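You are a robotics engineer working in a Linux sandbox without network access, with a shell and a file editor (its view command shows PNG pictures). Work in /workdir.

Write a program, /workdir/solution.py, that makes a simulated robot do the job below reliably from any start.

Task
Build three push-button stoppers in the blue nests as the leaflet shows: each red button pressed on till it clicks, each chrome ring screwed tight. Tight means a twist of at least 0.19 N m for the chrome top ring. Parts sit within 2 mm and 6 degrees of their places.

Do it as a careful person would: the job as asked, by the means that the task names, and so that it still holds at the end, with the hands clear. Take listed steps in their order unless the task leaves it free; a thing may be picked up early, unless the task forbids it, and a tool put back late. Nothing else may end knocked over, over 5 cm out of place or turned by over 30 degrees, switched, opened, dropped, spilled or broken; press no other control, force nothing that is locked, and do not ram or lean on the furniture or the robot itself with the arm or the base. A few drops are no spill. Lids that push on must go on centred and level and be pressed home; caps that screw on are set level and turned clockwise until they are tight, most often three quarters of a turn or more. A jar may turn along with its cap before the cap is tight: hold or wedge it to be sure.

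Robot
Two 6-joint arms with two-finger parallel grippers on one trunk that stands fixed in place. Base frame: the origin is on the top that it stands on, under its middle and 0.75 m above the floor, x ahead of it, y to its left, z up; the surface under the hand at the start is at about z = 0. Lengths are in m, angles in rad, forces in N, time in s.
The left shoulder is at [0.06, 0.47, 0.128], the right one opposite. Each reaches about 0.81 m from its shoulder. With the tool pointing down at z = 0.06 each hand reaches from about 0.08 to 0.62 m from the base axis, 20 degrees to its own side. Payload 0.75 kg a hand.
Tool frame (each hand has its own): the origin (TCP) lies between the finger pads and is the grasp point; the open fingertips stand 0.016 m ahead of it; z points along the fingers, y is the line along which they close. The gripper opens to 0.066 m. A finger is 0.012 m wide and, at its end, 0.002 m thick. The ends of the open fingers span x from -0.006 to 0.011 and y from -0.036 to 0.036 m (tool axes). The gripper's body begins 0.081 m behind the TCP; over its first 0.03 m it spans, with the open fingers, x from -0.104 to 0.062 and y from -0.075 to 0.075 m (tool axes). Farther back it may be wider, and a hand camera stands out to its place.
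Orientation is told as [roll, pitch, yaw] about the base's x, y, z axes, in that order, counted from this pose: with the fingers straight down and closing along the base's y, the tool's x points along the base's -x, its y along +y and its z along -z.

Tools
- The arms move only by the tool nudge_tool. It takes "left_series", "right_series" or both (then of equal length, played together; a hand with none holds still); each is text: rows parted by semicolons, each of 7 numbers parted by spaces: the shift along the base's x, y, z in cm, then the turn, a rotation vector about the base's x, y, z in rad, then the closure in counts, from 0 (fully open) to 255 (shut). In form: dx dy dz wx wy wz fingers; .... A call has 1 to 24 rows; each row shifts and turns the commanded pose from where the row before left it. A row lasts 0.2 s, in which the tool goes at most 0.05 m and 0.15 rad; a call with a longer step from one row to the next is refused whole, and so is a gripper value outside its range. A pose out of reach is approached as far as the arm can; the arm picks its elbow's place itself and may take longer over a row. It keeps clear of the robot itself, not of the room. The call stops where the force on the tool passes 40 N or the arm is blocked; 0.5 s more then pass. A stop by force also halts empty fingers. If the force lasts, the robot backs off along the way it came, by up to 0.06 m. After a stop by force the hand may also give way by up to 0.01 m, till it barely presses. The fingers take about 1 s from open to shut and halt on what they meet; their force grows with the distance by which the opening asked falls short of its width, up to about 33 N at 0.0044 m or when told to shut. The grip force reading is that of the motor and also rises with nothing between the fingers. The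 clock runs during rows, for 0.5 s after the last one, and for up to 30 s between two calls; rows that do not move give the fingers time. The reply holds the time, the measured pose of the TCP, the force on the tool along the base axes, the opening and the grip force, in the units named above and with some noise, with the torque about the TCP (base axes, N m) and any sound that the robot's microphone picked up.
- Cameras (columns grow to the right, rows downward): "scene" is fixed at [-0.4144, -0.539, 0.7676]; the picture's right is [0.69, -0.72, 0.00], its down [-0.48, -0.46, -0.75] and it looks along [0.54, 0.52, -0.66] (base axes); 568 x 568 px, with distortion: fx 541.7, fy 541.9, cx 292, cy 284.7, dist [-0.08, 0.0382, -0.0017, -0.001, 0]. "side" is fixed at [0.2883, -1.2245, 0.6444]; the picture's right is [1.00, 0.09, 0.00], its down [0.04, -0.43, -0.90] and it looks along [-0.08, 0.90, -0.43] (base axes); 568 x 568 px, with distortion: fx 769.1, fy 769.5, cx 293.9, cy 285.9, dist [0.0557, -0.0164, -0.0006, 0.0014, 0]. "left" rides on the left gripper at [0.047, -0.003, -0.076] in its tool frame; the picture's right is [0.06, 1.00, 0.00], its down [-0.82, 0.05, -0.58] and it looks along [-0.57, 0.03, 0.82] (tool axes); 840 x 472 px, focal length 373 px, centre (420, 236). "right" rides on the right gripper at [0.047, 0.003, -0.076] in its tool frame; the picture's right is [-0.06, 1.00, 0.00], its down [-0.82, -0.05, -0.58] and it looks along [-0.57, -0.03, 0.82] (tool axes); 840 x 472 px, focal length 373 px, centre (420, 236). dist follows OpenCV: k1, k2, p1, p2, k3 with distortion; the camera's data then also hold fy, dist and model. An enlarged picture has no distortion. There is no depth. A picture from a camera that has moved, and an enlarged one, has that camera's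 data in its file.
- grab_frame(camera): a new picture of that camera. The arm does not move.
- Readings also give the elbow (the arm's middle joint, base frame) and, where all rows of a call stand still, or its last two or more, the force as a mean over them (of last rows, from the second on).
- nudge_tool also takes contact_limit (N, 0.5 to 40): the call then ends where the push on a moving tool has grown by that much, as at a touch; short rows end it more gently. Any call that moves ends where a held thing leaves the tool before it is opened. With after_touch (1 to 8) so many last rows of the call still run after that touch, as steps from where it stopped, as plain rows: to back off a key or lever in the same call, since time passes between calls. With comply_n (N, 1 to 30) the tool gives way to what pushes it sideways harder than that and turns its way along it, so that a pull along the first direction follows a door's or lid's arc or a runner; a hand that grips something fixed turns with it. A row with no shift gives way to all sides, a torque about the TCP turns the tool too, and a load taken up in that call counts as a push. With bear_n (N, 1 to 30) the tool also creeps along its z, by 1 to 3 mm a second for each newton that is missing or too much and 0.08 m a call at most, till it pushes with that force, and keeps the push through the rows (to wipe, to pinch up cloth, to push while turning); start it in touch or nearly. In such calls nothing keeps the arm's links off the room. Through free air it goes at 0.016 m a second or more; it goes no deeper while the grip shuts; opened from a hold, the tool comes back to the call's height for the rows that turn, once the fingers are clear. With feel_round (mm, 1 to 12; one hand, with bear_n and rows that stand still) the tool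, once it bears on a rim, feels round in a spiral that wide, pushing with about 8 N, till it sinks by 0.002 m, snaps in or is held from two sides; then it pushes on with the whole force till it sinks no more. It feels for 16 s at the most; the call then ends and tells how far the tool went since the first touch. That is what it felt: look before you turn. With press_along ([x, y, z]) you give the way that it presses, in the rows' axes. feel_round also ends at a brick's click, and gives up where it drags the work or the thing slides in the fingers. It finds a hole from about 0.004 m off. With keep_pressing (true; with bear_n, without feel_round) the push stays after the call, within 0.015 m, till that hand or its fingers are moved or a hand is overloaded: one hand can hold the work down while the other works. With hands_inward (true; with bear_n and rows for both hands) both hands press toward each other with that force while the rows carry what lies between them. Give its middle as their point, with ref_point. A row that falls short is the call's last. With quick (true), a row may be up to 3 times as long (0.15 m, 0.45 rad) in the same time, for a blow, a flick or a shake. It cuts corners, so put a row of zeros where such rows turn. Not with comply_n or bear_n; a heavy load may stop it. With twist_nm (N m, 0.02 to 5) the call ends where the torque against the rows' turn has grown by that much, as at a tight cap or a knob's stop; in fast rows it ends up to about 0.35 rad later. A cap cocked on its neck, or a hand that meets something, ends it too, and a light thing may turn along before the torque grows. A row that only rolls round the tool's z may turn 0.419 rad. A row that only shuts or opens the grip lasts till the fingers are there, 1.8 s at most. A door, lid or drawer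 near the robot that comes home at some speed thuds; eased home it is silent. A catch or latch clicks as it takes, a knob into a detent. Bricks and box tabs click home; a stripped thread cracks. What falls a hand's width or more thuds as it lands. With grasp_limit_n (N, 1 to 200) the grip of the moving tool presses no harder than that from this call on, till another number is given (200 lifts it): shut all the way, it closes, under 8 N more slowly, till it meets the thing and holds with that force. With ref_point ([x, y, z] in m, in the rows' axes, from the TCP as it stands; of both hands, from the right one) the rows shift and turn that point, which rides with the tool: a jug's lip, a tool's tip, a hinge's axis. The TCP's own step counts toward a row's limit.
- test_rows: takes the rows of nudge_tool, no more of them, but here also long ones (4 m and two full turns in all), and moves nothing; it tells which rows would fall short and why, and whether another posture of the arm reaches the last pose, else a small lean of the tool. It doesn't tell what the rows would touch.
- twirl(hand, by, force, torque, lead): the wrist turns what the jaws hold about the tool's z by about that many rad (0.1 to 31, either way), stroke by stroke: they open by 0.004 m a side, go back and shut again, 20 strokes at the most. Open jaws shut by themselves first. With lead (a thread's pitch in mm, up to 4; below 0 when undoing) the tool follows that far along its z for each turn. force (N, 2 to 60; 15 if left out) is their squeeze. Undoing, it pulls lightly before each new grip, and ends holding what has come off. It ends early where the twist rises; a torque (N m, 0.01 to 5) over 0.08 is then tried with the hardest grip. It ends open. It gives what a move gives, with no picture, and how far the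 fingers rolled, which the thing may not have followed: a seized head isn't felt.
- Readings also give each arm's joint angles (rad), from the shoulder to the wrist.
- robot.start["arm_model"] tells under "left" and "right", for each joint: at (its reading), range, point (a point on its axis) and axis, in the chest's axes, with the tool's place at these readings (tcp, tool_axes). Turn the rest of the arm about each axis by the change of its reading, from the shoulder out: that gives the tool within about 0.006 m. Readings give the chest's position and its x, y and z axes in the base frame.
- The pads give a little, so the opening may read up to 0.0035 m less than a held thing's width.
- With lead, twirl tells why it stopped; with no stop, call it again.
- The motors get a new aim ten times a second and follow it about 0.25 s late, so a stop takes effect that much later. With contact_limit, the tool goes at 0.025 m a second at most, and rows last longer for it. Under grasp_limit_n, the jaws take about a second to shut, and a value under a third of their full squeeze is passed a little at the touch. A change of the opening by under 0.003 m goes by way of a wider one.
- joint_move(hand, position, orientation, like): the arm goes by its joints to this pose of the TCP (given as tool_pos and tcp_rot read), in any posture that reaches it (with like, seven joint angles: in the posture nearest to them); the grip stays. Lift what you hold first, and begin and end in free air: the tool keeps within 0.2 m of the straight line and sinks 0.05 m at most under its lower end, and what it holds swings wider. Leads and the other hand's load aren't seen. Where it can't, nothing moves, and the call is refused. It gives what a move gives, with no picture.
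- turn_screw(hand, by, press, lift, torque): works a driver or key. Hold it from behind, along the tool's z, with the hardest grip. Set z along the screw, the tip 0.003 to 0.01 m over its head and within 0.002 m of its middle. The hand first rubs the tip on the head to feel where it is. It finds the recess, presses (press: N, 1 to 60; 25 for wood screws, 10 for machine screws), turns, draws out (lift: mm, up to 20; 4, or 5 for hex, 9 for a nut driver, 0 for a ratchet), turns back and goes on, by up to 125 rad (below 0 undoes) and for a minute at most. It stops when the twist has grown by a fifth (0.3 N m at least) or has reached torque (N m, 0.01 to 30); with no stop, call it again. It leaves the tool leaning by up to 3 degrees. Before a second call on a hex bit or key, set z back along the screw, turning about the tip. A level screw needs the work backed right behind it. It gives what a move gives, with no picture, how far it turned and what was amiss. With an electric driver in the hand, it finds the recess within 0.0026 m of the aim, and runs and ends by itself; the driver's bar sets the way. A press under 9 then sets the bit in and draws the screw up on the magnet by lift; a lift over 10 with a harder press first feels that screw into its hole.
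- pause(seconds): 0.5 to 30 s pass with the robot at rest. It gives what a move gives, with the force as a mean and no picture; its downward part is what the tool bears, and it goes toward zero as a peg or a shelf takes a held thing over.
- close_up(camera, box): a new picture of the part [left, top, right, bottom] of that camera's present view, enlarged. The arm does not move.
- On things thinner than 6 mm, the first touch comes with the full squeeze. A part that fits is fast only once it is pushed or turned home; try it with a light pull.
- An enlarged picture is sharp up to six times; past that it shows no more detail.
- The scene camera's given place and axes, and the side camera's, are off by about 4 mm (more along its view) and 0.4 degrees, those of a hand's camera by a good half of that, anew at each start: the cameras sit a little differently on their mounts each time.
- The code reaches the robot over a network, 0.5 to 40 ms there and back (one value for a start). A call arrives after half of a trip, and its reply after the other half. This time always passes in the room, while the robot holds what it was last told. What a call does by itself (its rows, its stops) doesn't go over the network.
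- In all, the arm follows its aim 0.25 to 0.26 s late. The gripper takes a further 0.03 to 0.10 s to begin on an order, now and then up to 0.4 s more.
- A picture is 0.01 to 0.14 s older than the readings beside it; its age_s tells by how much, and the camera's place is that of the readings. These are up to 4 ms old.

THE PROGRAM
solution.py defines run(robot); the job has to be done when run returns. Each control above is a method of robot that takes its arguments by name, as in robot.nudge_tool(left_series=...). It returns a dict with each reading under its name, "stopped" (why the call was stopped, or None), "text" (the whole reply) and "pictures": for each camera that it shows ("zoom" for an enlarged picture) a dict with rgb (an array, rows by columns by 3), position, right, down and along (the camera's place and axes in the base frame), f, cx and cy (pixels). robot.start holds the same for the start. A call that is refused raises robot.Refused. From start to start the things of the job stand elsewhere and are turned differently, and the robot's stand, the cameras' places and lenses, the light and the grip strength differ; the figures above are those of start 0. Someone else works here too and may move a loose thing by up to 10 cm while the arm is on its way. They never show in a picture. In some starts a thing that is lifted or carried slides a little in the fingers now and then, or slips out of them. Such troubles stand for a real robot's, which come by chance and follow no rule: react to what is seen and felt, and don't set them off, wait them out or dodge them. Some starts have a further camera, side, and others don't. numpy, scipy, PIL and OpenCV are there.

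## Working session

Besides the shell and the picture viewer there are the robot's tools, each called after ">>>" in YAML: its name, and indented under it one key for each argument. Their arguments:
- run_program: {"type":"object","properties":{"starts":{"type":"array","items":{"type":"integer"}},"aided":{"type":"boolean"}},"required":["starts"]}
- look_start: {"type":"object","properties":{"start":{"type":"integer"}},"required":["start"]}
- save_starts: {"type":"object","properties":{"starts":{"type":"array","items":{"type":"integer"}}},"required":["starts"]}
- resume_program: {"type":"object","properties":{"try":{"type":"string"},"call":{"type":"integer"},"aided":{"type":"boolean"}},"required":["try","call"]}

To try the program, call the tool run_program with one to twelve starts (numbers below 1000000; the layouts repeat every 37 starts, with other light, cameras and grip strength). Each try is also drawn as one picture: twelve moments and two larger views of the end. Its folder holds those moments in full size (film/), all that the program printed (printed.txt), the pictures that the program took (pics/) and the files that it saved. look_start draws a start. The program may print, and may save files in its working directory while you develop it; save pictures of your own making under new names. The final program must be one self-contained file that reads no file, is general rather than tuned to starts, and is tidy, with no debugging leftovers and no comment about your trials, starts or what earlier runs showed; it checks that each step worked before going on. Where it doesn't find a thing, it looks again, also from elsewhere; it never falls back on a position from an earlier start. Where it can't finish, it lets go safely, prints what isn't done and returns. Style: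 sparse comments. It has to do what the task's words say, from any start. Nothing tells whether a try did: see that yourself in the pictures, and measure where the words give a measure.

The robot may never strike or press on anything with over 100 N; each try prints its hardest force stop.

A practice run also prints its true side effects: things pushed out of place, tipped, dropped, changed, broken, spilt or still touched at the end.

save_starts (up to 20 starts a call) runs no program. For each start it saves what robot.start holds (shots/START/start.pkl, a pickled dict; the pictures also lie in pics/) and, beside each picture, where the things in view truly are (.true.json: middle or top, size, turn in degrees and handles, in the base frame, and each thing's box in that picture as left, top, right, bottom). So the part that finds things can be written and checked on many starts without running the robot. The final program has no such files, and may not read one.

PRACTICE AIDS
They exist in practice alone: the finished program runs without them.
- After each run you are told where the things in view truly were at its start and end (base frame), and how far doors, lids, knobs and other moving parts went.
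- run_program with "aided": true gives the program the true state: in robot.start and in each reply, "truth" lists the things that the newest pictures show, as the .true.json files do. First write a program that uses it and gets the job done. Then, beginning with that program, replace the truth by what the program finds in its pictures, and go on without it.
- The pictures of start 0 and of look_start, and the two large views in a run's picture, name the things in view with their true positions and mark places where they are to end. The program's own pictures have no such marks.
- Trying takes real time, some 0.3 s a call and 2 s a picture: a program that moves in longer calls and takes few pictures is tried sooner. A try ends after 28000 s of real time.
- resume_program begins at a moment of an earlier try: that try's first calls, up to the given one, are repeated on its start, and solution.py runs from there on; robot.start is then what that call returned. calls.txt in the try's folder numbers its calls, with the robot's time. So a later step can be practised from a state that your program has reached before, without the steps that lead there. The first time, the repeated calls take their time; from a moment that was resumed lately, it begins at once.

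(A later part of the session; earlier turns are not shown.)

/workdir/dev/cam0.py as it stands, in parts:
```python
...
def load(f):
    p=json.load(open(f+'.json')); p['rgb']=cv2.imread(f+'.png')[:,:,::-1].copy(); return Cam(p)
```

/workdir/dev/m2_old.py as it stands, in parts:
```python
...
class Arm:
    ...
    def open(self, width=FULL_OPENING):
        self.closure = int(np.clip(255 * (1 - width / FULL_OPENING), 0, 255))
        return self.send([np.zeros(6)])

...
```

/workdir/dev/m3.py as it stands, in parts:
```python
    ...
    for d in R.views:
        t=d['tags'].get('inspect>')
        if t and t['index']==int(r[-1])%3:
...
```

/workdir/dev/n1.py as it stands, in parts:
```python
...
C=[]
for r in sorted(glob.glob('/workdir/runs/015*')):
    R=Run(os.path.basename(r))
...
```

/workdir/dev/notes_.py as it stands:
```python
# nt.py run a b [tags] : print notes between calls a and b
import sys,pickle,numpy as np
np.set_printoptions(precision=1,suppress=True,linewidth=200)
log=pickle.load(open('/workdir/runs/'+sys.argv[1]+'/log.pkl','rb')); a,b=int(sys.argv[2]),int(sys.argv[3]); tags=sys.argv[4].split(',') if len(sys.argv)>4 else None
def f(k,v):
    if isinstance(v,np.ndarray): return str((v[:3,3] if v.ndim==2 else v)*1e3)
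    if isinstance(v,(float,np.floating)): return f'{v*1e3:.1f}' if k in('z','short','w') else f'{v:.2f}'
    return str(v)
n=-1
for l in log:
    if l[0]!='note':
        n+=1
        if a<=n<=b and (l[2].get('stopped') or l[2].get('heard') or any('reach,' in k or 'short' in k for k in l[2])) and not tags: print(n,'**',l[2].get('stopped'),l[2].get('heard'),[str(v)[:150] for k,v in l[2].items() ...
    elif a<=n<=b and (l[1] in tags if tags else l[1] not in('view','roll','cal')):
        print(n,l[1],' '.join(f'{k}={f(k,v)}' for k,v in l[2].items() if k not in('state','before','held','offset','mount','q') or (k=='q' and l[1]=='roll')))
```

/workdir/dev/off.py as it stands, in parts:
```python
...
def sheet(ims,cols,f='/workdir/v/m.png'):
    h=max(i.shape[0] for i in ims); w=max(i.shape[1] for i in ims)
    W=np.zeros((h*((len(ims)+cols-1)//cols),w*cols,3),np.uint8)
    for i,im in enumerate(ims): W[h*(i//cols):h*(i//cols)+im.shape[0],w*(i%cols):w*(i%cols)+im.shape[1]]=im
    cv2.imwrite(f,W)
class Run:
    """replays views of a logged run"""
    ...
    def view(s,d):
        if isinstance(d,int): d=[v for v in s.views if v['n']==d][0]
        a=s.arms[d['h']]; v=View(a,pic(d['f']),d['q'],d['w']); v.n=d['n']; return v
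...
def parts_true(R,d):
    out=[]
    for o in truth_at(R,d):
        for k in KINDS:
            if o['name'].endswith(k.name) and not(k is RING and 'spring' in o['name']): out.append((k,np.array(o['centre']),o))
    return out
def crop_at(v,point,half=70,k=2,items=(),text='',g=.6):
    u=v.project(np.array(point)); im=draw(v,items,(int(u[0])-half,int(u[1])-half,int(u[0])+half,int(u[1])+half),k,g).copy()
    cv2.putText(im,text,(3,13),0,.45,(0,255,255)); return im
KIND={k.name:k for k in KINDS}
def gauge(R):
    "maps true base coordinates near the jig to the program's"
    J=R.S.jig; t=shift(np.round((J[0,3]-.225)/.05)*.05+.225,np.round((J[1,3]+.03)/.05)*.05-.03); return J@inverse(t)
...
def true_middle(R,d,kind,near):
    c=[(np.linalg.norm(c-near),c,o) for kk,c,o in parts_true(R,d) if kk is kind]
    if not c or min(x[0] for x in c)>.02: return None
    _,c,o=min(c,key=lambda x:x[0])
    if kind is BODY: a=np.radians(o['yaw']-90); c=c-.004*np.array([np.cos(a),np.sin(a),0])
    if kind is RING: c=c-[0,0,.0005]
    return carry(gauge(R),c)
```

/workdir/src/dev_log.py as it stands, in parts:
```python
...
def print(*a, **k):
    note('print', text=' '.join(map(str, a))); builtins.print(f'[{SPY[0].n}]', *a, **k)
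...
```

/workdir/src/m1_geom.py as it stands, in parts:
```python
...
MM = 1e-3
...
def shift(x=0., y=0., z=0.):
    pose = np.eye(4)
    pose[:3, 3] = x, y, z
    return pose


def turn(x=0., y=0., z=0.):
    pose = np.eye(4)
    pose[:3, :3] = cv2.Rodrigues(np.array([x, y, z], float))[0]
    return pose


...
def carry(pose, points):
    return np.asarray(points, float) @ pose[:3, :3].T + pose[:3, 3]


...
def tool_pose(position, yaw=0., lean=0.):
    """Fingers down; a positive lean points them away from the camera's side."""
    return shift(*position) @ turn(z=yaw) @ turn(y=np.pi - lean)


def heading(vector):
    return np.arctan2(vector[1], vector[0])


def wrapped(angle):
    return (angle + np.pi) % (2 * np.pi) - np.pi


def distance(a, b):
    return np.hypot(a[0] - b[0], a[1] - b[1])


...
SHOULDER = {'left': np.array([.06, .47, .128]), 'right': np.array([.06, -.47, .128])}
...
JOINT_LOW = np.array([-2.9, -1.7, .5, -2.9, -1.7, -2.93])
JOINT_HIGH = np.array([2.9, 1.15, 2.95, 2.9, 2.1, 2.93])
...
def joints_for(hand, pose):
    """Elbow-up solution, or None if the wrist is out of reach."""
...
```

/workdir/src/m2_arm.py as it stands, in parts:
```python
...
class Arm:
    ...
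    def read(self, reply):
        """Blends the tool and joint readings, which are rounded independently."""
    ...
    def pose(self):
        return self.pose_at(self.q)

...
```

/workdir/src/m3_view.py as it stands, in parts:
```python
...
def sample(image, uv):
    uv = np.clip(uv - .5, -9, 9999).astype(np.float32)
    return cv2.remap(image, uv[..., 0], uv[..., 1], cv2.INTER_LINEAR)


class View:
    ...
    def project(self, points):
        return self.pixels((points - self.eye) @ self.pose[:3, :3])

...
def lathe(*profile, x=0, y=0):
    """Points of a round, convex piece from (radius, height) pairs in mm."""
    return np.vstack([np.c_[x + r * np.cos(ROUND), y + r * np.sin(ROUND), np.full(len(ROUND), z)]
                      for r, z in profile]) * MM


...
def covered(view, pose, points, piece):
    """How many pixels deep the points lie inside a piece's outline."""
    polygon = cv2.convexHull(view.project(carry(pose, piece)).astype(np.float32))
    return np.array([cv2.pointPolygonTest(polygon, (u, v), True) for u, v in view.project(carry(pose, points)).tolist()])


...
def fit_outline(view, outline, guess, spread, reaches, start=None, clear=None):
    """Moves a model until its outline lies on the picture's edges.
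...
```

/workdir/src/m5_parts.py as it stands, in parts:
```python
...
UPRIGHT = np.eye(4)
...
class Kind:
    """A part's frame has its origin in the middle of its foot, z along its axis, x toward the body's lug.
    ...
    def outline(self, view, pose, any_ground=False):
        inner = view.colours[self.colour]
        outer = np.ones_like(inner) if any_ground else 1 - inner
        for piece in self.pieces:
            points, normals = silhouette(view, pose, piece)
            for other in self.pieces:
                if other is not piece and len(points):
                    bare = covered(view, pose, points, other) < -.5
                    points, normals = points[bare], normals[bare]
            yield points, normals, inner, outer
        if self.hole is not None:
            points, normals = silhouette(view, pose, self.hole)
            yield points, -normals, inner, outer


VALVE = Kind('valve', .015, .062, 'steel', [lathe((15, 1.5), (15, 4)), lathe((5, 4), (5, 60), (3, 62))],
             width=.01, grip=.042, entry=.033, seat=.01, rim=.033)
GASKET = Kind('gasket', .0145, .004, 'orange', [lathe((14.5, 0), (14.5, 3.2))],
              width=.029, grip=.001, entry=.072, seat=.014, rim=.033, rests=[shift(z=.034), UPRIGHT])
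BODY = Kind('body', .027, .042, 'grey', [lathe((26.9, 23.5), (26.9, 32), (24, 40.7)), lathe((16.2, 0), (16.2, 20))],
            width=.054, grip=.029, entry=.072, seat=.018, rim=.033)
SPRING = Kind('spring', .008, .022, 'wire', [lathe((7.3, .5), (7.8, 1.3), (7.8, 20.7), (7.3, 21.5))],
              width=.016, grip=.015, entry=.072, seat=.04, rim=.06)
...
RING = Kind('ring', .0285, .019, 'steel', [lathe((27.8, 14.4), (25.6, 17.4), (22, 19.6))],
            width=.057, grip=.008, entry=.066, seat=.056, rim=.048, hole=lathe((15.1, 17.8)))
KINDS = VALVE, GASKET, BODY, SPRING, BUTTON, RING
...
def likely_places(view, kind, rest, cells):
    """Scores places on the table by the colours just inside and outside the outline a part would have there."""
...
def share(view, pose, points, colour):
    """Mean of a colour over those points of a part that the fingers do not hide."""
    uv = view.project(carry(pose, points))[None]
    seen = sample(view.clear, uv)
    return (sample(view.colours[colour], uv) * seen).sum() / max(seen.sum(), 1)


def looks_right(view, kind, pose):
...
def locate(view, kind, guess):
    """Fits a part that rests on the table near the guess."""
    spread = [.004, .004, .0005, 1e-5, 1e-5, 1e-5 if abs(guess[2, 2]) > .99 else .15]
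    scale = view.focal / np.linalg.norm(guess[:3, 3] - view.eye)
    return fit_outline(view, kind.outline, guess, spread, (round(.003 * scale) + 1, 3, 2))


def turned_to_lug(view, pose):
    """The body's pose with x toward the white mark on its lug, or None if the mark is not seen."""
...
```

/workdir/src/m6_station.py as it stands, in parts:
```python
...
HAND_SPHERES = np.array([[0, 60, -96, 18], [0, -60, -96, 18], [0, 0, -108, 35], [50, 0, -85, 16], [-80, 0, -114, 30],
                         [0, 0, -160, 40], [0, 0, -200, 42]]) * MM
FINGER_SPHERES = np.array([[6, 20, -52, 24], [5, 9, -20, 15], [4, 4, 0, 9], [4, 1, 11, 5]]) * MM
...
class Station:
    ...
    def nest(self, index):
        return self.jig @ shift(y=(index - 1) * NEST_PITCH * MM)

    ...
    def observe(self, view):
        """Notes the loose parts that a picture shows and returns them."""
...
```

View /workdir/v/m.png

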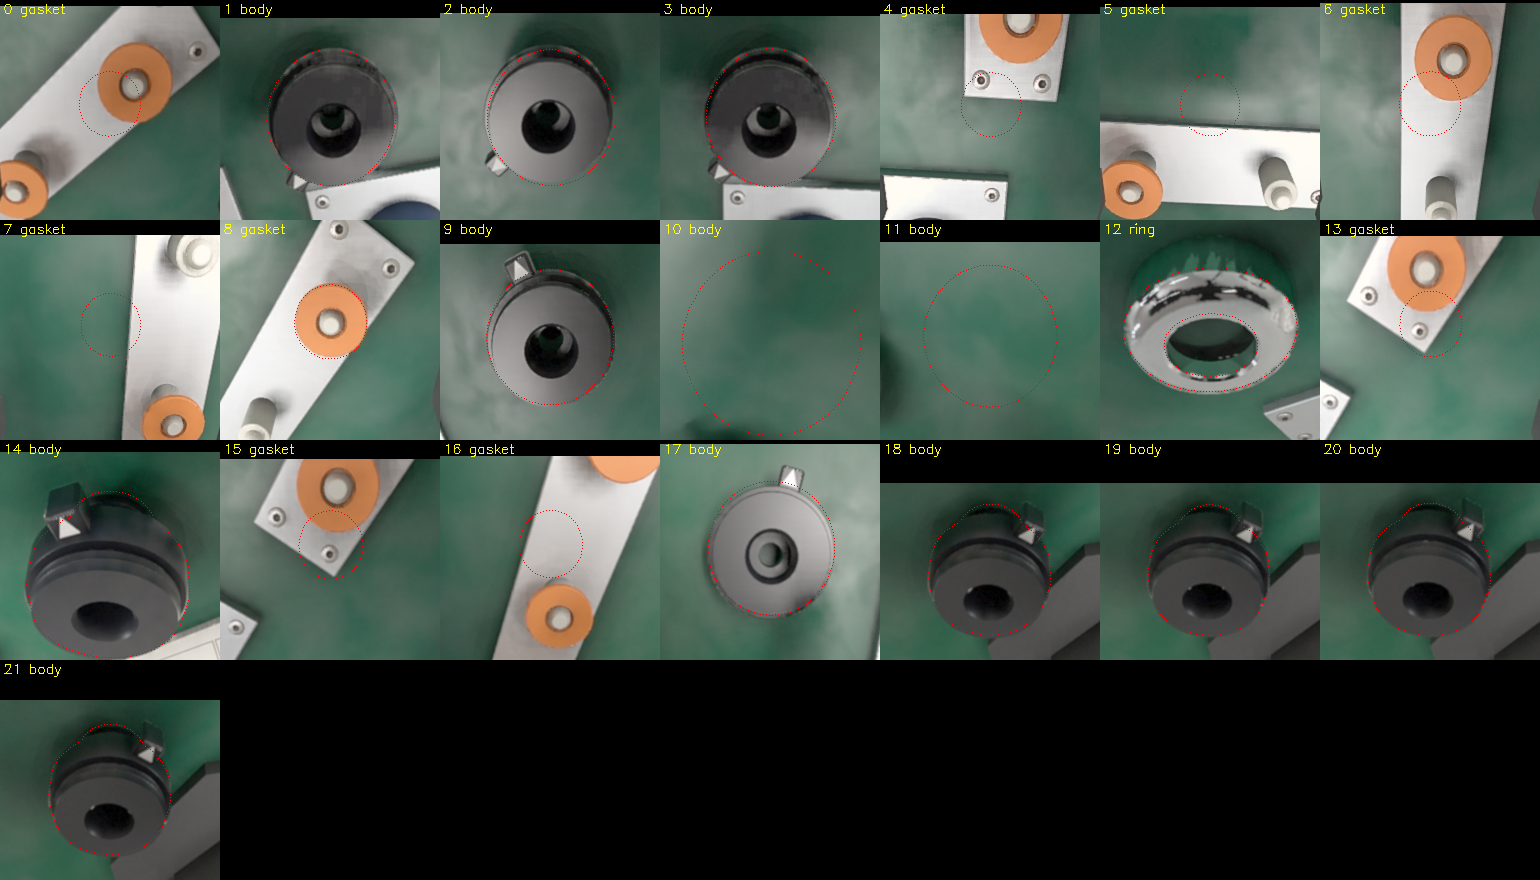

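```bash
cd /workdir/dev; cat > n4.py <<'E'
from off import *
import collections
np.set_printoptions(precision=2,suppress=True,linewidth=200)
D=collections.defaultdict(list)
def stem_fit(v,N): return fit_outline(v, stem_outline, N, [.002, .002, .0002, 1e-5, 1e-5, 1e-5], (8, 4, 2, 2))
def measure(v,k,N,stem):
    seat=stem@shift(z=k.seat)@turn(z=np.pi)
    if k is VALVE:
        f=stem_fit(v,N); return [f.support,distance(f.pose[:,3],N[:,3])*1e3,share(v,f.pose,lathe((1,72),(2,72),(3,66)),'steel')]
    if k is GASKET:
        P=lathe((9,18),(12,18)); P=P[(covered(v,N,P,lathe((18,33)))>1)&(covered(v,stem,P,lathe((5,14),(5,72)))<-1)]
        return [share(v,N,P,'orange') if len(P) else -1,len(P),share(v,N,lathe((22,33)),'orange')]
    if k is SPRING:
        return [share(v,stem,lathe((7,61)),'wire'),share(v,stem,lathe((7,61)),'steel'),max(share(v,stem@shift(x*MM,y*MM),lathe((7,61)),'steel') for x in(-2,-1,0,1,2) for y in (-2,-1,0,1,2))]
    if k is BODY:
        k2=Kind('b',0,0,'grey',k.pieces[:1],0,0,0,0,0,lathe((10.75,42)))
        f=fit_outline(v,lambda *a:k2.outline(*a,True),seat,[.0015,.0015,.003,.02,.02,1e-5],(8,4,2,2)); L=turned_to_lug(v,f.pose)
        return [f.support,distance(f.pose[:,3],seat[:,3])*1e3,(f.pose-seat)[2,3]*1e3,99 if L is None else np.degrees(wrapped(heading(L[:,0])-heading(seat[:,0]))),looks_right(v,k,f.pose)]
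    f=fit_outline(v,lambda *a:k.outline(*a,k is RING),seat,[.0015,.0015,.003,.02,.02,1e-5],(8,4,2,2))
    return [f.support,distance(f.pose[:,3],seat[:,3])*1e3,(f.pose-seat)[2,3]*1e3,share(v,f.pose,lathe((20,19),(24,18)),'steel')]
for r in sorted(glob.glob('/workdir/runs/015*')):
    R=Run(os.path.basename(r)); S=R.S; stems={}
    for d in R.views:
        t=d['tags'].get('inspect>')
        if not t: continue
        k=KIND[t['kind']]; v=R.view(d); N=S.nest(t['index']); i=KINDS.index(k)
        if i<4:
            f=stem_fit(v,N)
            if f.support>.7: stems[t['index']]=f.pose
        stem=stems.get(t['index'],N)
        D[k.name,'+'].append(measure(v,k,N,stem))
        if i<5: D[KINDS[i+1].name,'-'].append(measure(v,KINDS[i+1],N,stem))
        if i==0 and t['index']==0: D['valve','-'].append(measure(v,VALVE,S.nest(1),stem))
for k in sorted(D):
    a=np.array(D[k],float); print(k,len(a)); 
    for c in a.T: print('    ',np.sort(c))
E
python3 n4.py
```

```text
('body', '+') 22
     [0.79 0.79 0.79 0.81 0.82 0.83 0.83 0.83 0.83 0.84 0.84 0.84 0.86 0.86 0.86 0.87 0.87 0.91 0.91 0.93 0.96 0.97]
     [0.16 0.17 0.23 0.33 0.42 0.47 0.62 0.69 0.71 0.74 0.78 0.79 0.81 0.82 0.83 0.9  0.97 1.08 1.11 1.12 1.13 1.17]
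     [-0.18 -0.17 -0.15 -0.02  0.03  0.1   0.13  0.19  0.25  0.29  0.33  0.4   0.46  0.5   0.58  0.62  0.68  0.87  0.96  0.97  0.98  1.33]
     [-12.19  -1.87  -1.41  -1.05  -0.69  -0.69  -0.52  -0.48  -0.25  -0.13  -0.13  -0.04  -0.04  -0.03   0.01   0.06   0.1    0.11   0.16   0.39   0.97  99.  ]
     [1. 1. 1. 1. 1. 1. 1. 1. 1. 1. 1. 1. 1. 1. 1. 1. 1. 1. 1. 1. 1. 1.]
('body', '-') 23
     [0.21 0.23 0.24 0.24 0.24 0.25 0.25 0.26 0.28 0.28 0.3  0.31 0.31 0.31 0.32 0.32 0.33 0.35 0.35 0.36 0.37 0.37 0.41]
     [0.34 0.86 1.02 1.11 1.27 1.38 1.43 1.49 1.52 1.6  1.75 1.93 2.05 2.12 2.13 2.14 2.23 2.42 2.65 2.76 2.8  3.3  3.68]
     [-4.91 -4.06 -1.76 -0.24  0.04  0.1   0.29  0.33  0.56  0.87  0.98  1.08  1.84  1.87  2.15  2.49  2.52  2.63  2.63  3.08  3.78  9.37  9.53]
     [-3.91 -3.79 -2.96 -2.93 -2.83 -2.73 -0.75 26.77 99.   99.   99.   99.   99.   99.   99.   99.   99.   99.   99.   99.   99.   99.   99.  ]
     [0. 0. 0. 0. 0. 0. 0. 0. 0. 0. 0. 0. 0. 0. 0. 0. 0. 0. 0. 0. 0. 0. 0.]
('button', '+') 22
     [0.86 0.87 0.88 0.89 0.92 0.92 0.93 0.93 0.94 0.96 0.97 0.97 0.99 0.99 0.99 1.   1.   1.   1.   1.   1.   1.  ]
     [0.12 0.15 0.17 0.21 0.29 0.31 0.34 0.35 0.39 0.51 0.65 0.67 0.67 0.74 0.79 0.84 0.85 0.85 0.9  1.   1.53 1.59]
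     [-0.22  0.22  0.24  0.34  0.5   0.53  0.57  0.69  0.76  0.85  0.86  0.94  1.01  1.03  1.05  1.12  1.16  1.29  1.33  1.58  1.64  1.76]
     [0.   0.   0.   0.06 0.07 0.09 0.09 0.12 0.12 0.15 0.17 0.2  0.21 0.21 0.21 0.22 0.22 0.22 0.22 0.22 0.23 0.86]
('button', '-') 22
     [0. 0. 0. 0. 0. 0. 0. 0. 0. 0. 0. 0. 0. 0. 0. 0. 0. 0. 0. 0. 0. 0.]
     [0. 0. 0. 0. 0. 0. 0. 0. 0. 0. 0. 0. 0. 0. 0. 0. 0. 0. 0. 0. 0. 0.]
     [0. 0. 0. 0. 0. 0. 0. 0. 0. 0. 0. 0. 0. 0. 0. 0. 0. 0. 0. 0. 0. 0.]
     [0.02 0.06 0.07 0.08 0.09 0.09 0.14 0.16 0.19 0.19 0.19 0.19 0.19 0.2  0.2  0.2  0.2  0.21 0.24 0.24 0.41 0.46]
('gasket', '+') 23
     [0.   0.   0.   0.   0.   0.01 0.01 0.02 0.02 0.03 0.04 0.04 0.05 0.07 0.09 0.14 0.16 0.19 0.2  0.21 0.25 0.31 0.33]
     [71. 71. 72. 75. 75. 75. 75. 75. 75. 75. 75. 75. 75. 75. 76. 76. 76. 76. 76. 76. 76. 76. 76.]
     [0. 0. 0. 0. 0. 0. 0. 0. 0. 0. 0. 0. 0. 0. 0. 0. 0. 0. 0. 0. 0. 0. 0.]
('gasket', '-') 24
     [0. 0. 0. 0. 0. 0. 0. 0. 0. 0. 0. 0. 0. 0. 0. 0. 0. 0. 0. 0. 0. 0. 0. 0.]
     [71. 72. 72. 72. 73. 74. 75. 75. 75. 75. 75. 75. 75. 75. 75. 76. 76. 76. 76. 76. 76. 76. 76. 77.]
     [0. 0. 0. 0. 0. 0. 0. 0. 0. 0. 0. 0. 0. 0. 0. 0. 0. 0. 0. 0. 0. 0. 0. 0.]
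('ring', '+') 22
     [0.35 0.39 0.39 0.4  0.4  0.4  0.42 0.44 0.45 0.46 0.47 0.47 0.47 0.48 0.48 0.49 0.5  0.51 0.51 0.54 0.61 0.69]
     [0.31 0.4  0.43 0.47 0.48 0.53 0.55 0.56 0.56 0.61 0.62 0.72 0.79 0.82 0.9  0.92 1.14 1.2  1.41 1.66 1.82 2.23]
     [-1.48 -1.24 -1.03 -1.02 -0.98 -0.77 -0.75 -0.61 -0.34 -0.16 -0.12  0.27  0.37  0.38  0.5   0.54  0.98  1.07  1.27  1.36  1.97  2.22]
     [0.56 0.69 0.7  0.72 0.73 0.74 0.75 0.75 0.77 0.78 0.79 0.8  0.81 0.81 0.82 0.82 0.82 0.84 0.84 0.86 0.88 0.88]
('ring', '-') 22
     [0.02 0.02 0.03 0.03 0.03 0.03 0.07 0.08 0.08 0.09 0.1  0.11 0.13 0.13 0.13 0.13 0.13 0.14 0.15 0.16 0.19 0.39]
     [0.31 0.49 0.58 0.71 0.72 0.74 0.78 0.84 0.91 0.99 1.   1.04 1.08 1.41 1.72 1.81 1.85 1.94 1.96 2.02 2.13 2.51]
     [-9.2  -1.37 -0.74 -0.53 -0.21 -0.02  0.23  0.42  1.34  1.42  1.48  1.48  1.58  1.84  2.07  2.71  2.79  2.84  3.98  4.71  5.76  6.04]
     [0.01 0.02 0.03 0.03 0.06 0.11 0.12 0.17 0.17 0.18 0.19 0.19 0.2  0.21 0.21 0.21 0.22 0.22 0.22 0.23 0.23 0.68]
('spring', '+') 22
     [0.37 0.74 0.77 0.78 0.79 0.79 0.8  0.81 0.81 0.81 0.81 0.82 0.84 0.86 0.86 0.86 0.86 0.87 0.9  0.91 0.94 0.95]
     [0.34 0.38 0.48 0.49 0.5  0.5  0.53 0.54 0.61 0.62 0.64 0.65 0.66 0.67 0.69 0.7  0.7  0.71 0.74 0.74 0.83 0.84]
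     [0.52 0.53 0.55 0.56 0.61 0.63 0.64 0.66 0.66 0.67 0.69 0.71 0.71 0.72 0.74 0.74 0.74 0.74 0.76 0.8  0.84 0.86]
('spring', '-') 22
     [0.18 0.2  0.24 0.27 0.28 0.29 0.3  0.32 0.35 0.36 0.38 0.38 0.4  0.41 0.41 0.45 0.46 0.47 0.48 0.51 0.56 0.57]
     [0.   0.22 0.24 0.24 0.24 0.24 0.25 0.26 0.26 0.26 0.28 0.28 0.28 0.29 0.29 0.29 0.32 0.33 0.34 0.37 0.4  0.42]
     [0.27 0.29 0.3  0.31 0.35 0.37 0.38 0.39 0.4  0.4  0.43 0.45 0.46 0.47 0.49 0.5  0.51 0.51 0.52 0.52 0.54 0.55]
('valve', '+') 24
     [0.54 0.56 0.76 0.89 0.98 0.98 0.98 1.   1.   1.   1.   1.   1.   1.   1.   1.   1.   1.   1.   1.   1.   1.   1.   1.  ]
     [0.05 0.11 0.23 0.25 0.36 0.49 0.52 0.57 0.58 0.59 0.62 0.64 0.71 0.73 0.73 0.74 0.8  0.83 0.83 1.13 1.14 1.27 1.92 2.17]
     [1. 1. 1. 1. 1. 1. 1. 1. 1. 1. 1. 1. 1. 1. 1. 1. 1. 1. 1. 1. 1. 1. 1. 1.]
('valve', '-') 8
     [0.   0.   0.   0.   0.   0.07 0.12 0.16]
     [0.   0.   0.   0.   0.   0.56 1.56 3.07]
     [0.   0.   0.   0.   0.   0.4  0.82 0.89]
```

```bash
cd /workdir/dev; cat > n5.py <<'E'
from off import *
A={'valve':[],'gasket':[],'body':[],'spring':[]}
for r in sorted(glob.glob('/workdir/runs/015*')):
    R=Run(os.path.basename(r)); S=R.S
    for d in R.views:
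        t=d['tags'].get('inspect>')
        if not t or t['kind'] not in A: continue
        k=KIND[t['kind']]; N=S.nest(t['index'])
        if k is BODY:
            v=R.view(d); seat=N@shift(z=k.seat)@turn(z=np.pi); L=turned_to_lug(v,seat)
            if L is None or abs(wrapped(heading(L[:,0])-heading(seat[:,0])))>.1: A['body'].append(crop_at(v,carry(N,[0,0,.05]),100,1,[],f'{r[-6:]} {d["n"]}'))
        elif t['index']==int(r[-1])%3:
            v=R.view(d); A[k.name].append(crop_at(v,carry(N,[0,0,.058 if k is SPRING else .03]),50,2,[],f'{r[-6:]} {k.name}',g=1))
            if k is GASKET:
                P=lathe((9,18),(12,18)); P=P[(covered(v,N,P,lathe((18,33)))>1)&(covered(v,N,P,lathe((5,14),(5,72)))<-1)]
                c=sample(v.image,v.project(carry(N,P))[None])[0]; print(np.percentile(c,[20,50,80],axis=0).ravel())
sheet(A['gasket'][:7]+A['valve'][:7]+A['spring'][:7]+A['body'],7)
E
python3 n5.py
```

```text
[66.7 34.6 22.9 84.  50.9 38.1 96.  56.  42.6]
[55.  30.8 23.7 79.4 46.5 34.3 90.1 53.3 39.8]
[28.8 13.5  7.5 59.1 31.1 17.8 75.6 39.8 28.3]
[45.  24.1 16.8 65.2 36.7 25.7 72.6 41.3 29. ]
[51.8 26.5 16.6 74.5 40.4 27.6 85.5 48.6 34.5]
[ 32.2  15.1   9.7  81.4  43.1  26.3 101.3  56.2  40.7]
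[34.6 15.3  8.3 52.5 27.6 18.4 65.4 35.3 23.3]
[52.7 27.1 17.5 81.  45.5 31.9 87.5 50.1 35.6]
```

View /workdir/v/m.png

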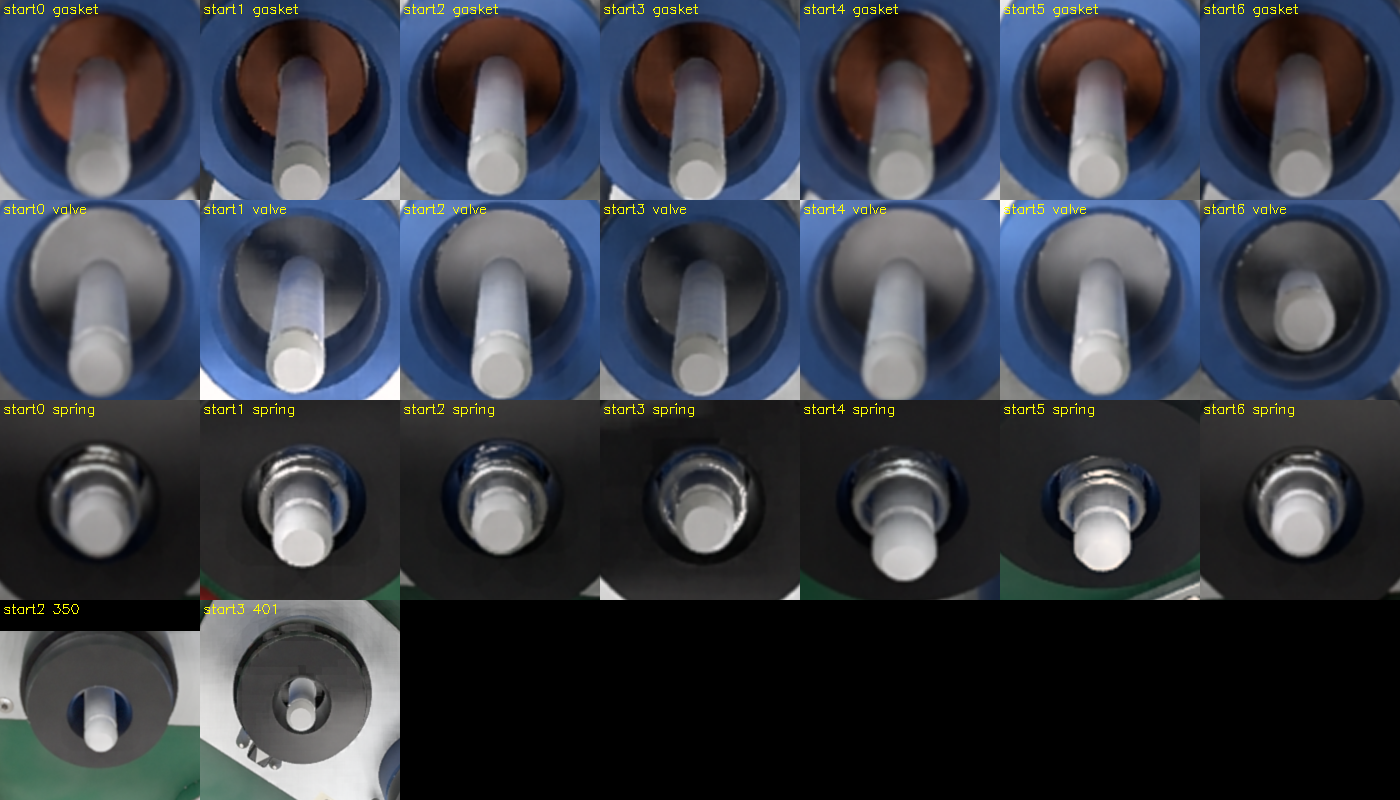

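```bash
cd /workdir/dev; grep -n "guard" -B12 -A3 ../runs/014_start3/solution.py | sed -n 1,50p | cut -c1-220; python3 - <<'E'
import pickle
for r in (3,4,5):
    L=[l[2] for l in pickle.load(open(f'/workdir/runs/014_start{r}/log.pkl','rb')) if l[:2]==('note','guard')]
    print(len(L), L[:1])
E
```

```text
886-                G=raised(P,h); q0=arm.q; s0=arm.slack; arm.steer(G,pt); E.append(np.r_[carry(arm.pose,pt)-carry(G,pt),step_between(G,arm.pose)[3:],arm.q-q0,s0,arm.effort])
887-            note('pos',E=np.array(E),q=arm.q,lean=lean,h=arm.name,b=heading(P[:3,3]-SHOULDER[arm.name]))
888-    arm=S.arms[0]; S.call_in(arm); out=[]
889-    for b in rng.uniform(-1.9,.4,2):
890-      for r in (.12,.16,.2,.24):
891-        for lean in (0,.3,-.3):
892-          for yaw in np.radians(np.arange(-160,161,40)):
893-            c=carry(shift(*SHOULDER['left'])@turn(z=b),[r,0,0]); P=tool_pose([c[0],c[1],.02],b+yaw,lean)
894-            if k%27==12: S.travel(arm,tool_pose(carry(shift(*SHOULDER['left'])@turn(z=b),[.3,0,.02]),b))
895-            k+=1
896-            st=step_between(arm.pose,P)
897-            t=robot.test_rows(left_series=arm.text([np.r_[0,0,0,st[3:]],np.r_[st[:3],0,0,0]]))
898:            note('guard',b=b,r=r,lean=lean,yaw=yaw,text=t['text'],keys=list(t))
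899-
900-
901-# ---- dev harness
216 [{'b': np.float64(-1.1831958077344664), 'r': 0.12, 'lean': 0, 'yaw': np.float64(-2.792526803190927), 'text': "left hand would fall short: row 2 (row 2: the arm would meet the robot's body; short by 0.034 m and 0.0 rad; no clear posture reaches the last pose from here)", 'keys': ['stopped', 'text', 'left hand would fall short', 'pictures']}]
216 [{'b': np.float64(-1.8350151756661282), 'r': 0.12, 'lean': 0, 'yaw': np.float64(-2.792526803190927), 'text': "left hand would fall short: row 2 (row 2: the arm would meet the robot's body; short by 0.024 m and 0.0 rad; no clear posture reaches the last pose from here; it does with the tool turned by [0.332, 0.401, 0.0] rad about the base axes)", 'keys': ['stopped', 'text', 'left hand would fall short', 'pictures']}]
0 []
```

```bash
cd /workdir/dev; cat > n6.py <<'E'
from off import *
np.set_printoptions(precision=0,suppress=True,linewidth=200)
G=[l[2] for r in (3,4) for l in pickle.load(open(f'/workdir/runs/014_start{r}/log.pkl','rb')) if l[:2]==('note','guard')]
X=[];Y=[];I=[]
for g in G:
    c=carry(shift(*SHOULDER['left'])@turn(z=g['b']),[g['r'],0,0]); P=tool_pose([c[0],c[1],.02],g['b']+g['yaw'],g['lean']); q=joints_for('left',P)
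    if q is None or (q<JOINT_LOW).any() or (q>JOINT_HIGH).any(): continue
    bad="robot's body" in g['text']
    if not bad and 'short' in g['text']: continue
    fingers=[(FINGER_SPHERES+[0,.033,0,0])*[1,s,1,1] for s in(-1,1)]; sp=np.vstack([HAND_SPHERES,*fingers]); pts=carry(P,sp[:,:3])
    d=np.linalg.norm(pts[:,:2]-SHOULDER['left'][:2],axis=1)-sp[:,3]
    X.append(np.r_[d[:7].min(),d[7:].min()]); Y.append(bad); I.append((g['r'],g['lean'],round(np.degrees(g['yaw'])),round(g['b'],1)))
X=np.array(X)*1e3;Y=np.array(Y)
print(len(Y),Y.sum())
for lo in range(-10,140,10):
    m=(X[:,0]>=lo)&(X[:,0]<lo+10); print(lo,m.sum(),Y[m].sum(),[I[i] for i in np.where(m&Y)[0]][:5] if lo>=80 else '')
print([ (I[i],X[i].round().tolist()) for i in np.where(Y&(X[:,0]>=85))[0]])
E
python3 n6.py | cut -c1-900; python3 notes_.py 015_start7 555 565
```

```text
404 158
-10 0 0 
0 0 0 
10 0 0 
20 8 8 
30 16 16 
40 24 24 
50 32 24 
60 0 0 
70 48 45 
80 20 17 [(0.12, -0.3, -40, np.float64(-1.2)), (0.12, -0.3, 40, np.float64(-1.2)), (0.16, 0, -80, np.float64(-1.2)), (0.16, 0, 80, np.float64(-1.2)), (0.12, -0.3, -40, np.float64(-1.4))]
90 32 13 [(0.16, 0, -120, np.float64(-1.2)), (0.16, 0, 120, np.float64(-1.2)), (0.16, -0.3, -80, np.float64(-1.2)), (0.16, -0.3, 80, np.float64(-1.2)), (0.16, 0, 120, np.float64(-1.4))]
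100 8 7 [(0.16, 0, 40, np.float64(-1.2)), (0.16, 0, -40, np.float64(-1.4)), (0.16, 0, 40, np.float64(-1.4)), (0.16, 0, -40, np.float64(-1.8)), (0.16, 0, 40, np.float64(-1.8))]
110 40 4 [(0.16, 0.3, -120, np.float64(-1.8)), (0.16, 0.3, 120, np.float64(-1.8)), (0.16, 0.3, -120, np.float64(0.0)), (0.16, 0.3, 120, np.float64(0.0))]
120 20 0 []
130 40 0 []
[((0.12, -0.3, -40, np.float64(-1.2)), [88.0, 80.0]), ((0.12, -0.3, 40, np.float64(-1.2)), [88.0, 80.0]), ((0.16, 0, -120, np.float64(-1.2)), [94.0, 97.0]), ((0.16, 0, 40, np.float64(-1.2)), [110.0, 103.0]), ((0.16, 0, 120, np.float64(-1.2)), [94.0, 97.0]), ((0.16, -0.3, -80, np.float64(-1.2)), [95.0, 87.0]), ((0.16, -0.3, 80, np.float64(-1.2)), [95.0, 87.0]), ((0.12, -0.3, -40, np.float64(-1.4)), [88.0, 80.0]), ((0.12, -0.3, 40, np.float64(-1.4)), [88.0, 80.0]), ((0.16, 0, -40, np.float64(-1.4)), [110.0, 103.0]), ((0.16, 0, 40, np.float64(-1.4)), [110.0, 103.0]), ((0.16, 0, 120, np.float64(-1.4)), [94.0, 97.0]), ((0.12, -0.3, -40, np.float64(-1.8)), [88.0, 80.0]), ((0.12, -0.3, 40, np.float64(-1.8)), [88.0, 80.0]), ((0.16, 0, -120, np.float64(-1.8)), [94.0, 97.0]), ((0.16, 0, -40, np.float64(-1.8)), [110.0, 103.0]), ((0.16, 0, 40, np.float64(-1.8)), [110.0, 103.0]), ((0.16, 0, 120, np.f
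555 print text=a body cannot be taken that way
555 fit kind=body at=[195.2 450.6  20.5] index=2 quality=0.79
555 pick kind=body arm=left yaw=2.09 lean=0.50 put_yaw=0 cost=8.34 target=[220. 160.   0.]
558 sight> ok=False pose=[195.2 450.6  -0.5] kind=body
558 recover kind=body
561 print text=a body is not where it was
561 survey 
```

```bash
cd /workdir; python3 - <<'E'
p='src/m5_parts.py'; s=open(p).read()
s=s.replace("""            yield points, -normals, inner, outer
""","""            yield points, -normals, inner, np.ones_like(inner) if self.colour == 'grey' else outer
""")
s=s.replace("entry=.072, seat=.018, rim=.033)","entry=.072, seat=.018, rim=.033, hole=lathe((10.75, 42)))")
open(p,'w').write(s)
E
cd dev; cat > n7.py <<'E'
# detection statistics on survey and sight views
from off import *
import collections
np.set_printoptions(precision=2,suppress=True,linewidth=220)
real=collections.defaultdict(list); ghost=collections.defaultdict(list); ims=[]
for r in sorted(f for a in sys.argv[1:] for f in glob.glob('/workdir/runs/'+a)):
    R=Run(os.path.basename(r)); S=R.S; end=[i for i,l in enumerate(R.log) if l[:2]==('note','cal')][0]
    V=[d for d in R.views if d['i']>end and (not d['tags'] or 'survey>' in d['tags'])][:10]+[d for d in R.views if 'sight>' in d['tags']][::4]
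    for d in V:
        v=R.view(d); S.loose=[]; seen=S.observe(v); T=[(k,carry(gauge(R),c)) for k,c,o in parts_true(R,d)]
        for p in seen:
            if not any(k is p.kind and np.linalg.norm(c-p.middle)<.016 for k,c in T):
                ghost[p.kind.name].append(p.quality)
                if p.quality>.5: ims.append(crop_at(v,p.middle,40,2,[(p.kind.outline,p.pose,(0,0,255))],f'{p.kind.name} {p.quality:.2f} {len(T)}'))
        for k,c in T:
            if sample(v.clear,v.project(c+np.array([[.02,0,0],[-.02,0,0],[0,.02,0],[0,-.02,0]]))[None]).min()>.9 and min(distance(c,S.nest(i)[:3,3]) for i in range(3))>.01:
                q=[p.quality for p in seen if p.kind is k and np.linalg.norm(c-p.middle)<.016]; dist=np.linalg.norm(c-v.eye)
                if dist<.45: real[k.name,bool(dist<.3)].append(max(q,default=0))
for k in sorted(real): a=np.array(real[k]); print(k,len(a),'missed',(a==0).sum(),np.percentile(a[a>0],[0,10,50,90]))
for k in ghost: print('ghost',k,np.sort(ghost[k])[::-1][:25],len(ghost[k]))
if ims: sheet(ims[:40],10)
E
time python3 n7.py '015_start[0-7]'
```

```text
('body', False) 28 missed 12 [0.37 0.4  0.44 0.54]
('body', True) 28 missed 6 [0.36 0.54 0.64 0.77]
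('button', False) 27 missed 1 [0.38 0.91 0.98 1.  ]
('button', True) 10 missed 0 [0.84 0.84 0.98 1.  ]
('gasket', False) 26 missed 9 [0.67 0.69 0.77 0.9 ]
('gasket', True) 25 missed 0 [0.62 0.7  0.94 1.  ]
('ring', False) 25 missed 2 [0.38 0.6  0.81 0.98]
('ring', True) 6 missed 0 [0.52 0.59 0.74 0.85]
('spring', False) 50 missed 2 [0.47 0.65 0.92 0.99]
('spring', True) 17 missed 0 [0.6  0.74 0.85 0.95]
('valve', False) 29 missed 0 [0.43 0.56 0.98 1.  ]
('valve', True) 21 missed 0 [0.83 0.9  1.   1.  ]
ghost ring [0.99 0.97 0.93 0.86 0.85 0.85 0.83 0.78 0.78 0.77 0.76 0.76 0.71 0.7  0.68 0.62 0.61 0.53 0.52 0.5  0.44 0.43] 22
ghost spring [0.68 0.6  0.58 0.53 0.52 0.51 0.49 0.49 0.48 0.48 0.47 0.46 0.45 0.44 0.43 0.4  0.4  0.4  0.39 0.39 0.38 0.38 0.37 0.37 0.36] 26
ghost gasket [0.76 0.72 0.7  0.7  0.69 0.65 0.62 0.62 0.61 0.58 0.57] 11
ghost button [1.   1.   1.   1.   1.   1.   1.   0.99 0.99 0.98 0.98 0.98 0.98 0.98 0.97 0.97 0.95 0.95 0.93 0.93 0.9  0.79 0.79 0.77 0.68] 27
real	1m15.613s
user	2m18.278s
sys	0m1.230s
```

```bash
cd /workdir/dev; cat > n8.py <<'E'
from off import *
np.set_printoptions(precision=2,suppress=True,linewidth=220)
data=[]
for r in sorted(glob.glob('/workdir/runs/015*')):
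    R=Run(os.path.basename(r)); S=R.S; end=[i for i,l in enumerate(R.log) if l[:2]==('note','cal')][0]
    V=[d for d in R.views if d['i']>end and (not d['tags'] or 'survey>' in d['tags'])][:10]+[d for d in R.views if 'sight>' in d['tags'] and d['tags']['sight>']['kind']=='body'][:5:2]
    for d in V:
        T=[true_middle(R,d,BODY,c) for k,c,o in parts_true(R,d) if k is BODY and c[2]<.025]
        if not T: continue
        v=R.view(d)
        for c in T:
            if sample(v.clear,v.project(c+np.array([[.03,0,0],[-.03,0,0],[0,.03,0],[0,-.03,0]]))[None]).min()>.9 and np.linalg.norm(c-v.eye)<.45:
                v.colours={k:v.colours[k] for k in('grey','black')}; data.append((v,shift(c[0],c[1],0)))
print(len(data))
neck=lathe((16.2,0),(16.2,20))
variants={'old':([lathe((26.9,23.5),(26.9,32),(24,40.7)),neck],None),'hole':([lathe((26.9,23.5),(26.9,32),(24,40.7)),neck],lathe((10.75,42))),
 'three':([lathe((26.2,20.5),(27,21.5),(27,33),(26,34)),lathe((24,34),(24,41),(23.3,42)),neck],None),
 'three+':([lathe((26.2,20.5),(27,21.5),(27,33),(26,34)),lathe((24,34),(24,41),(23.3,42)),neck],lathe((10.75,42))),
 'three2':([lathe((25.5,21),(27,23),(27,32),(25.5,34)),lathe((24.2,34),(24.2,40.5),(23.3,42)),neck],lathe((10.75,42))),
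 'noneck':([lathe((25.5,21),(27,23),(27,32),(25.5,34)),lathe((24.2,34),(24.2,40.5),(23.3,42))],lathe((10.75,42)))}
for name,(BODY.pieces,BODY.hole) in variants.items():
    rows=[]
    for v,P in data:
        cells=np.array(np.meshgrid(np.arange(-.016,.017,.002),np.arange(-.016,.017,.002),0)).reshape(3,-1).T+P[:3,3]
        L=likely_places(v,BODY,UPRIGHT,cells); sc,g=L[0] if L else (0,P)
        f=locate(v,BODY,g); fa=fit_outline(v,lambda *a:BODY.outline(*a,True),f.pose,[.004,.004,.0005,1e-5,1e-5,1e-5],(3,2))
        rows.append([sc,f.support,fa.support,looks_right(v,BODY,f.pose),turned_to_lug(v,f.pose) is not None,np.linalg.norm(P[:3,3]-v.eye),distance(fa.pose[:,3],P[:,3])*1e3])
    a=np.array(rows,float); near=a[:,5]<.3
    for m in (near,~near): print(name,m.sum(),'score',np.percentile(a[m,0],[5,25,50]),'sup',np.percentile(a[m,1],[5,25,50]),'any',np.percentile(a[m,2],[5,25,50]),'ok',a[m,3].mean().round(2),'lug',a[m,4].mean().round(2),'err',np.median(a[m,6]).round(2))
ims=[crop_at(v,P[:3,3]+[0,0,.025],int(.045*373/r[5]),190/(2*int(.045*373/r[5])),[],f'{r[0]:.2f} {r[1]:.2f} {r[2]:.2f} {r[3]:d} {r[4]:d}') for (v,P),r in zip(data,rows) if r[0]*r[1]<.42 or not r[3] or not r[4]]
sheet(ims[:24],8)
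E
python3 n8.py
```

```text
50
old 25 score [0.7  0.87 0.92] sup [0.57 0.66 0.77] any [0.61 0.75 0.82] ok 1.0 lug 1.0 err 1.17
old 25 score [0.43 0.51 0.59] sup [0.4  0.57 0.62] any [0.53 0.58 0.63] ok 0.96 lug 0.84 err 2.22
hole 25 score [0.7  0.87 0.92] sup [0.6  0.69 0.78] any [0.63 0.74 0.81] ok 1.0 lug 1.0 err 1.03
hole 25 score [0.43 0.51 0.59] sup [0.44 0.66 0.7 ] any [0.55 0.68 0.72] ok 0.96 lug 0.84 err 2.15
three 25 score [0.67 0.86 0.89] sup [0.57 0.65 0.75] any [0.61 0.75 0.81] ok 1.0 lug 1.0 err 1.27
three 25 score [0.44 0.5  0.56] sup [0.33 0.53 0.62] any [0.41 0.57 0.65] ok 0.96 lug 0.8 err 2.22
three+ 25 score [0.67 0.86 0.89] sup [0.63 0.69 0.74] any [0.66 0.7  0.78] ok 1.0 lug 1.0 err 1.09
three+ 25 score [0.44 0.5  0.56] sup [0.33 0.69 0.7 ] any [0.56 0.68 0.74] ok 0.96 lug 0.8 err 2.09
three2 25 score [0.67 0.86 0.92] sup [0.64 0.7  0.75] any [0.65 0.72 0.81] ok 1.0 lug 1.0 err 1.11
three2 25 score [0.43 0.5  0.58] sup [0.32 0.69 0.71] any [0.51 0.7  0.72] ok 0.96 lug 0.84 err 2.11
noneck 25 score [0.69 0.85 0.91] sup [0.63 0.7  0.75] any [0.65 0.72 0.81] ok 1.0 lug 1.0 err 1.11
noneck 25 score [0.45 0.55 0.6 ] sup [0.42 0.67 0.71] any [0.55 0.68 0.73] ok 0.96 lug 0.84 err 2.12
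```

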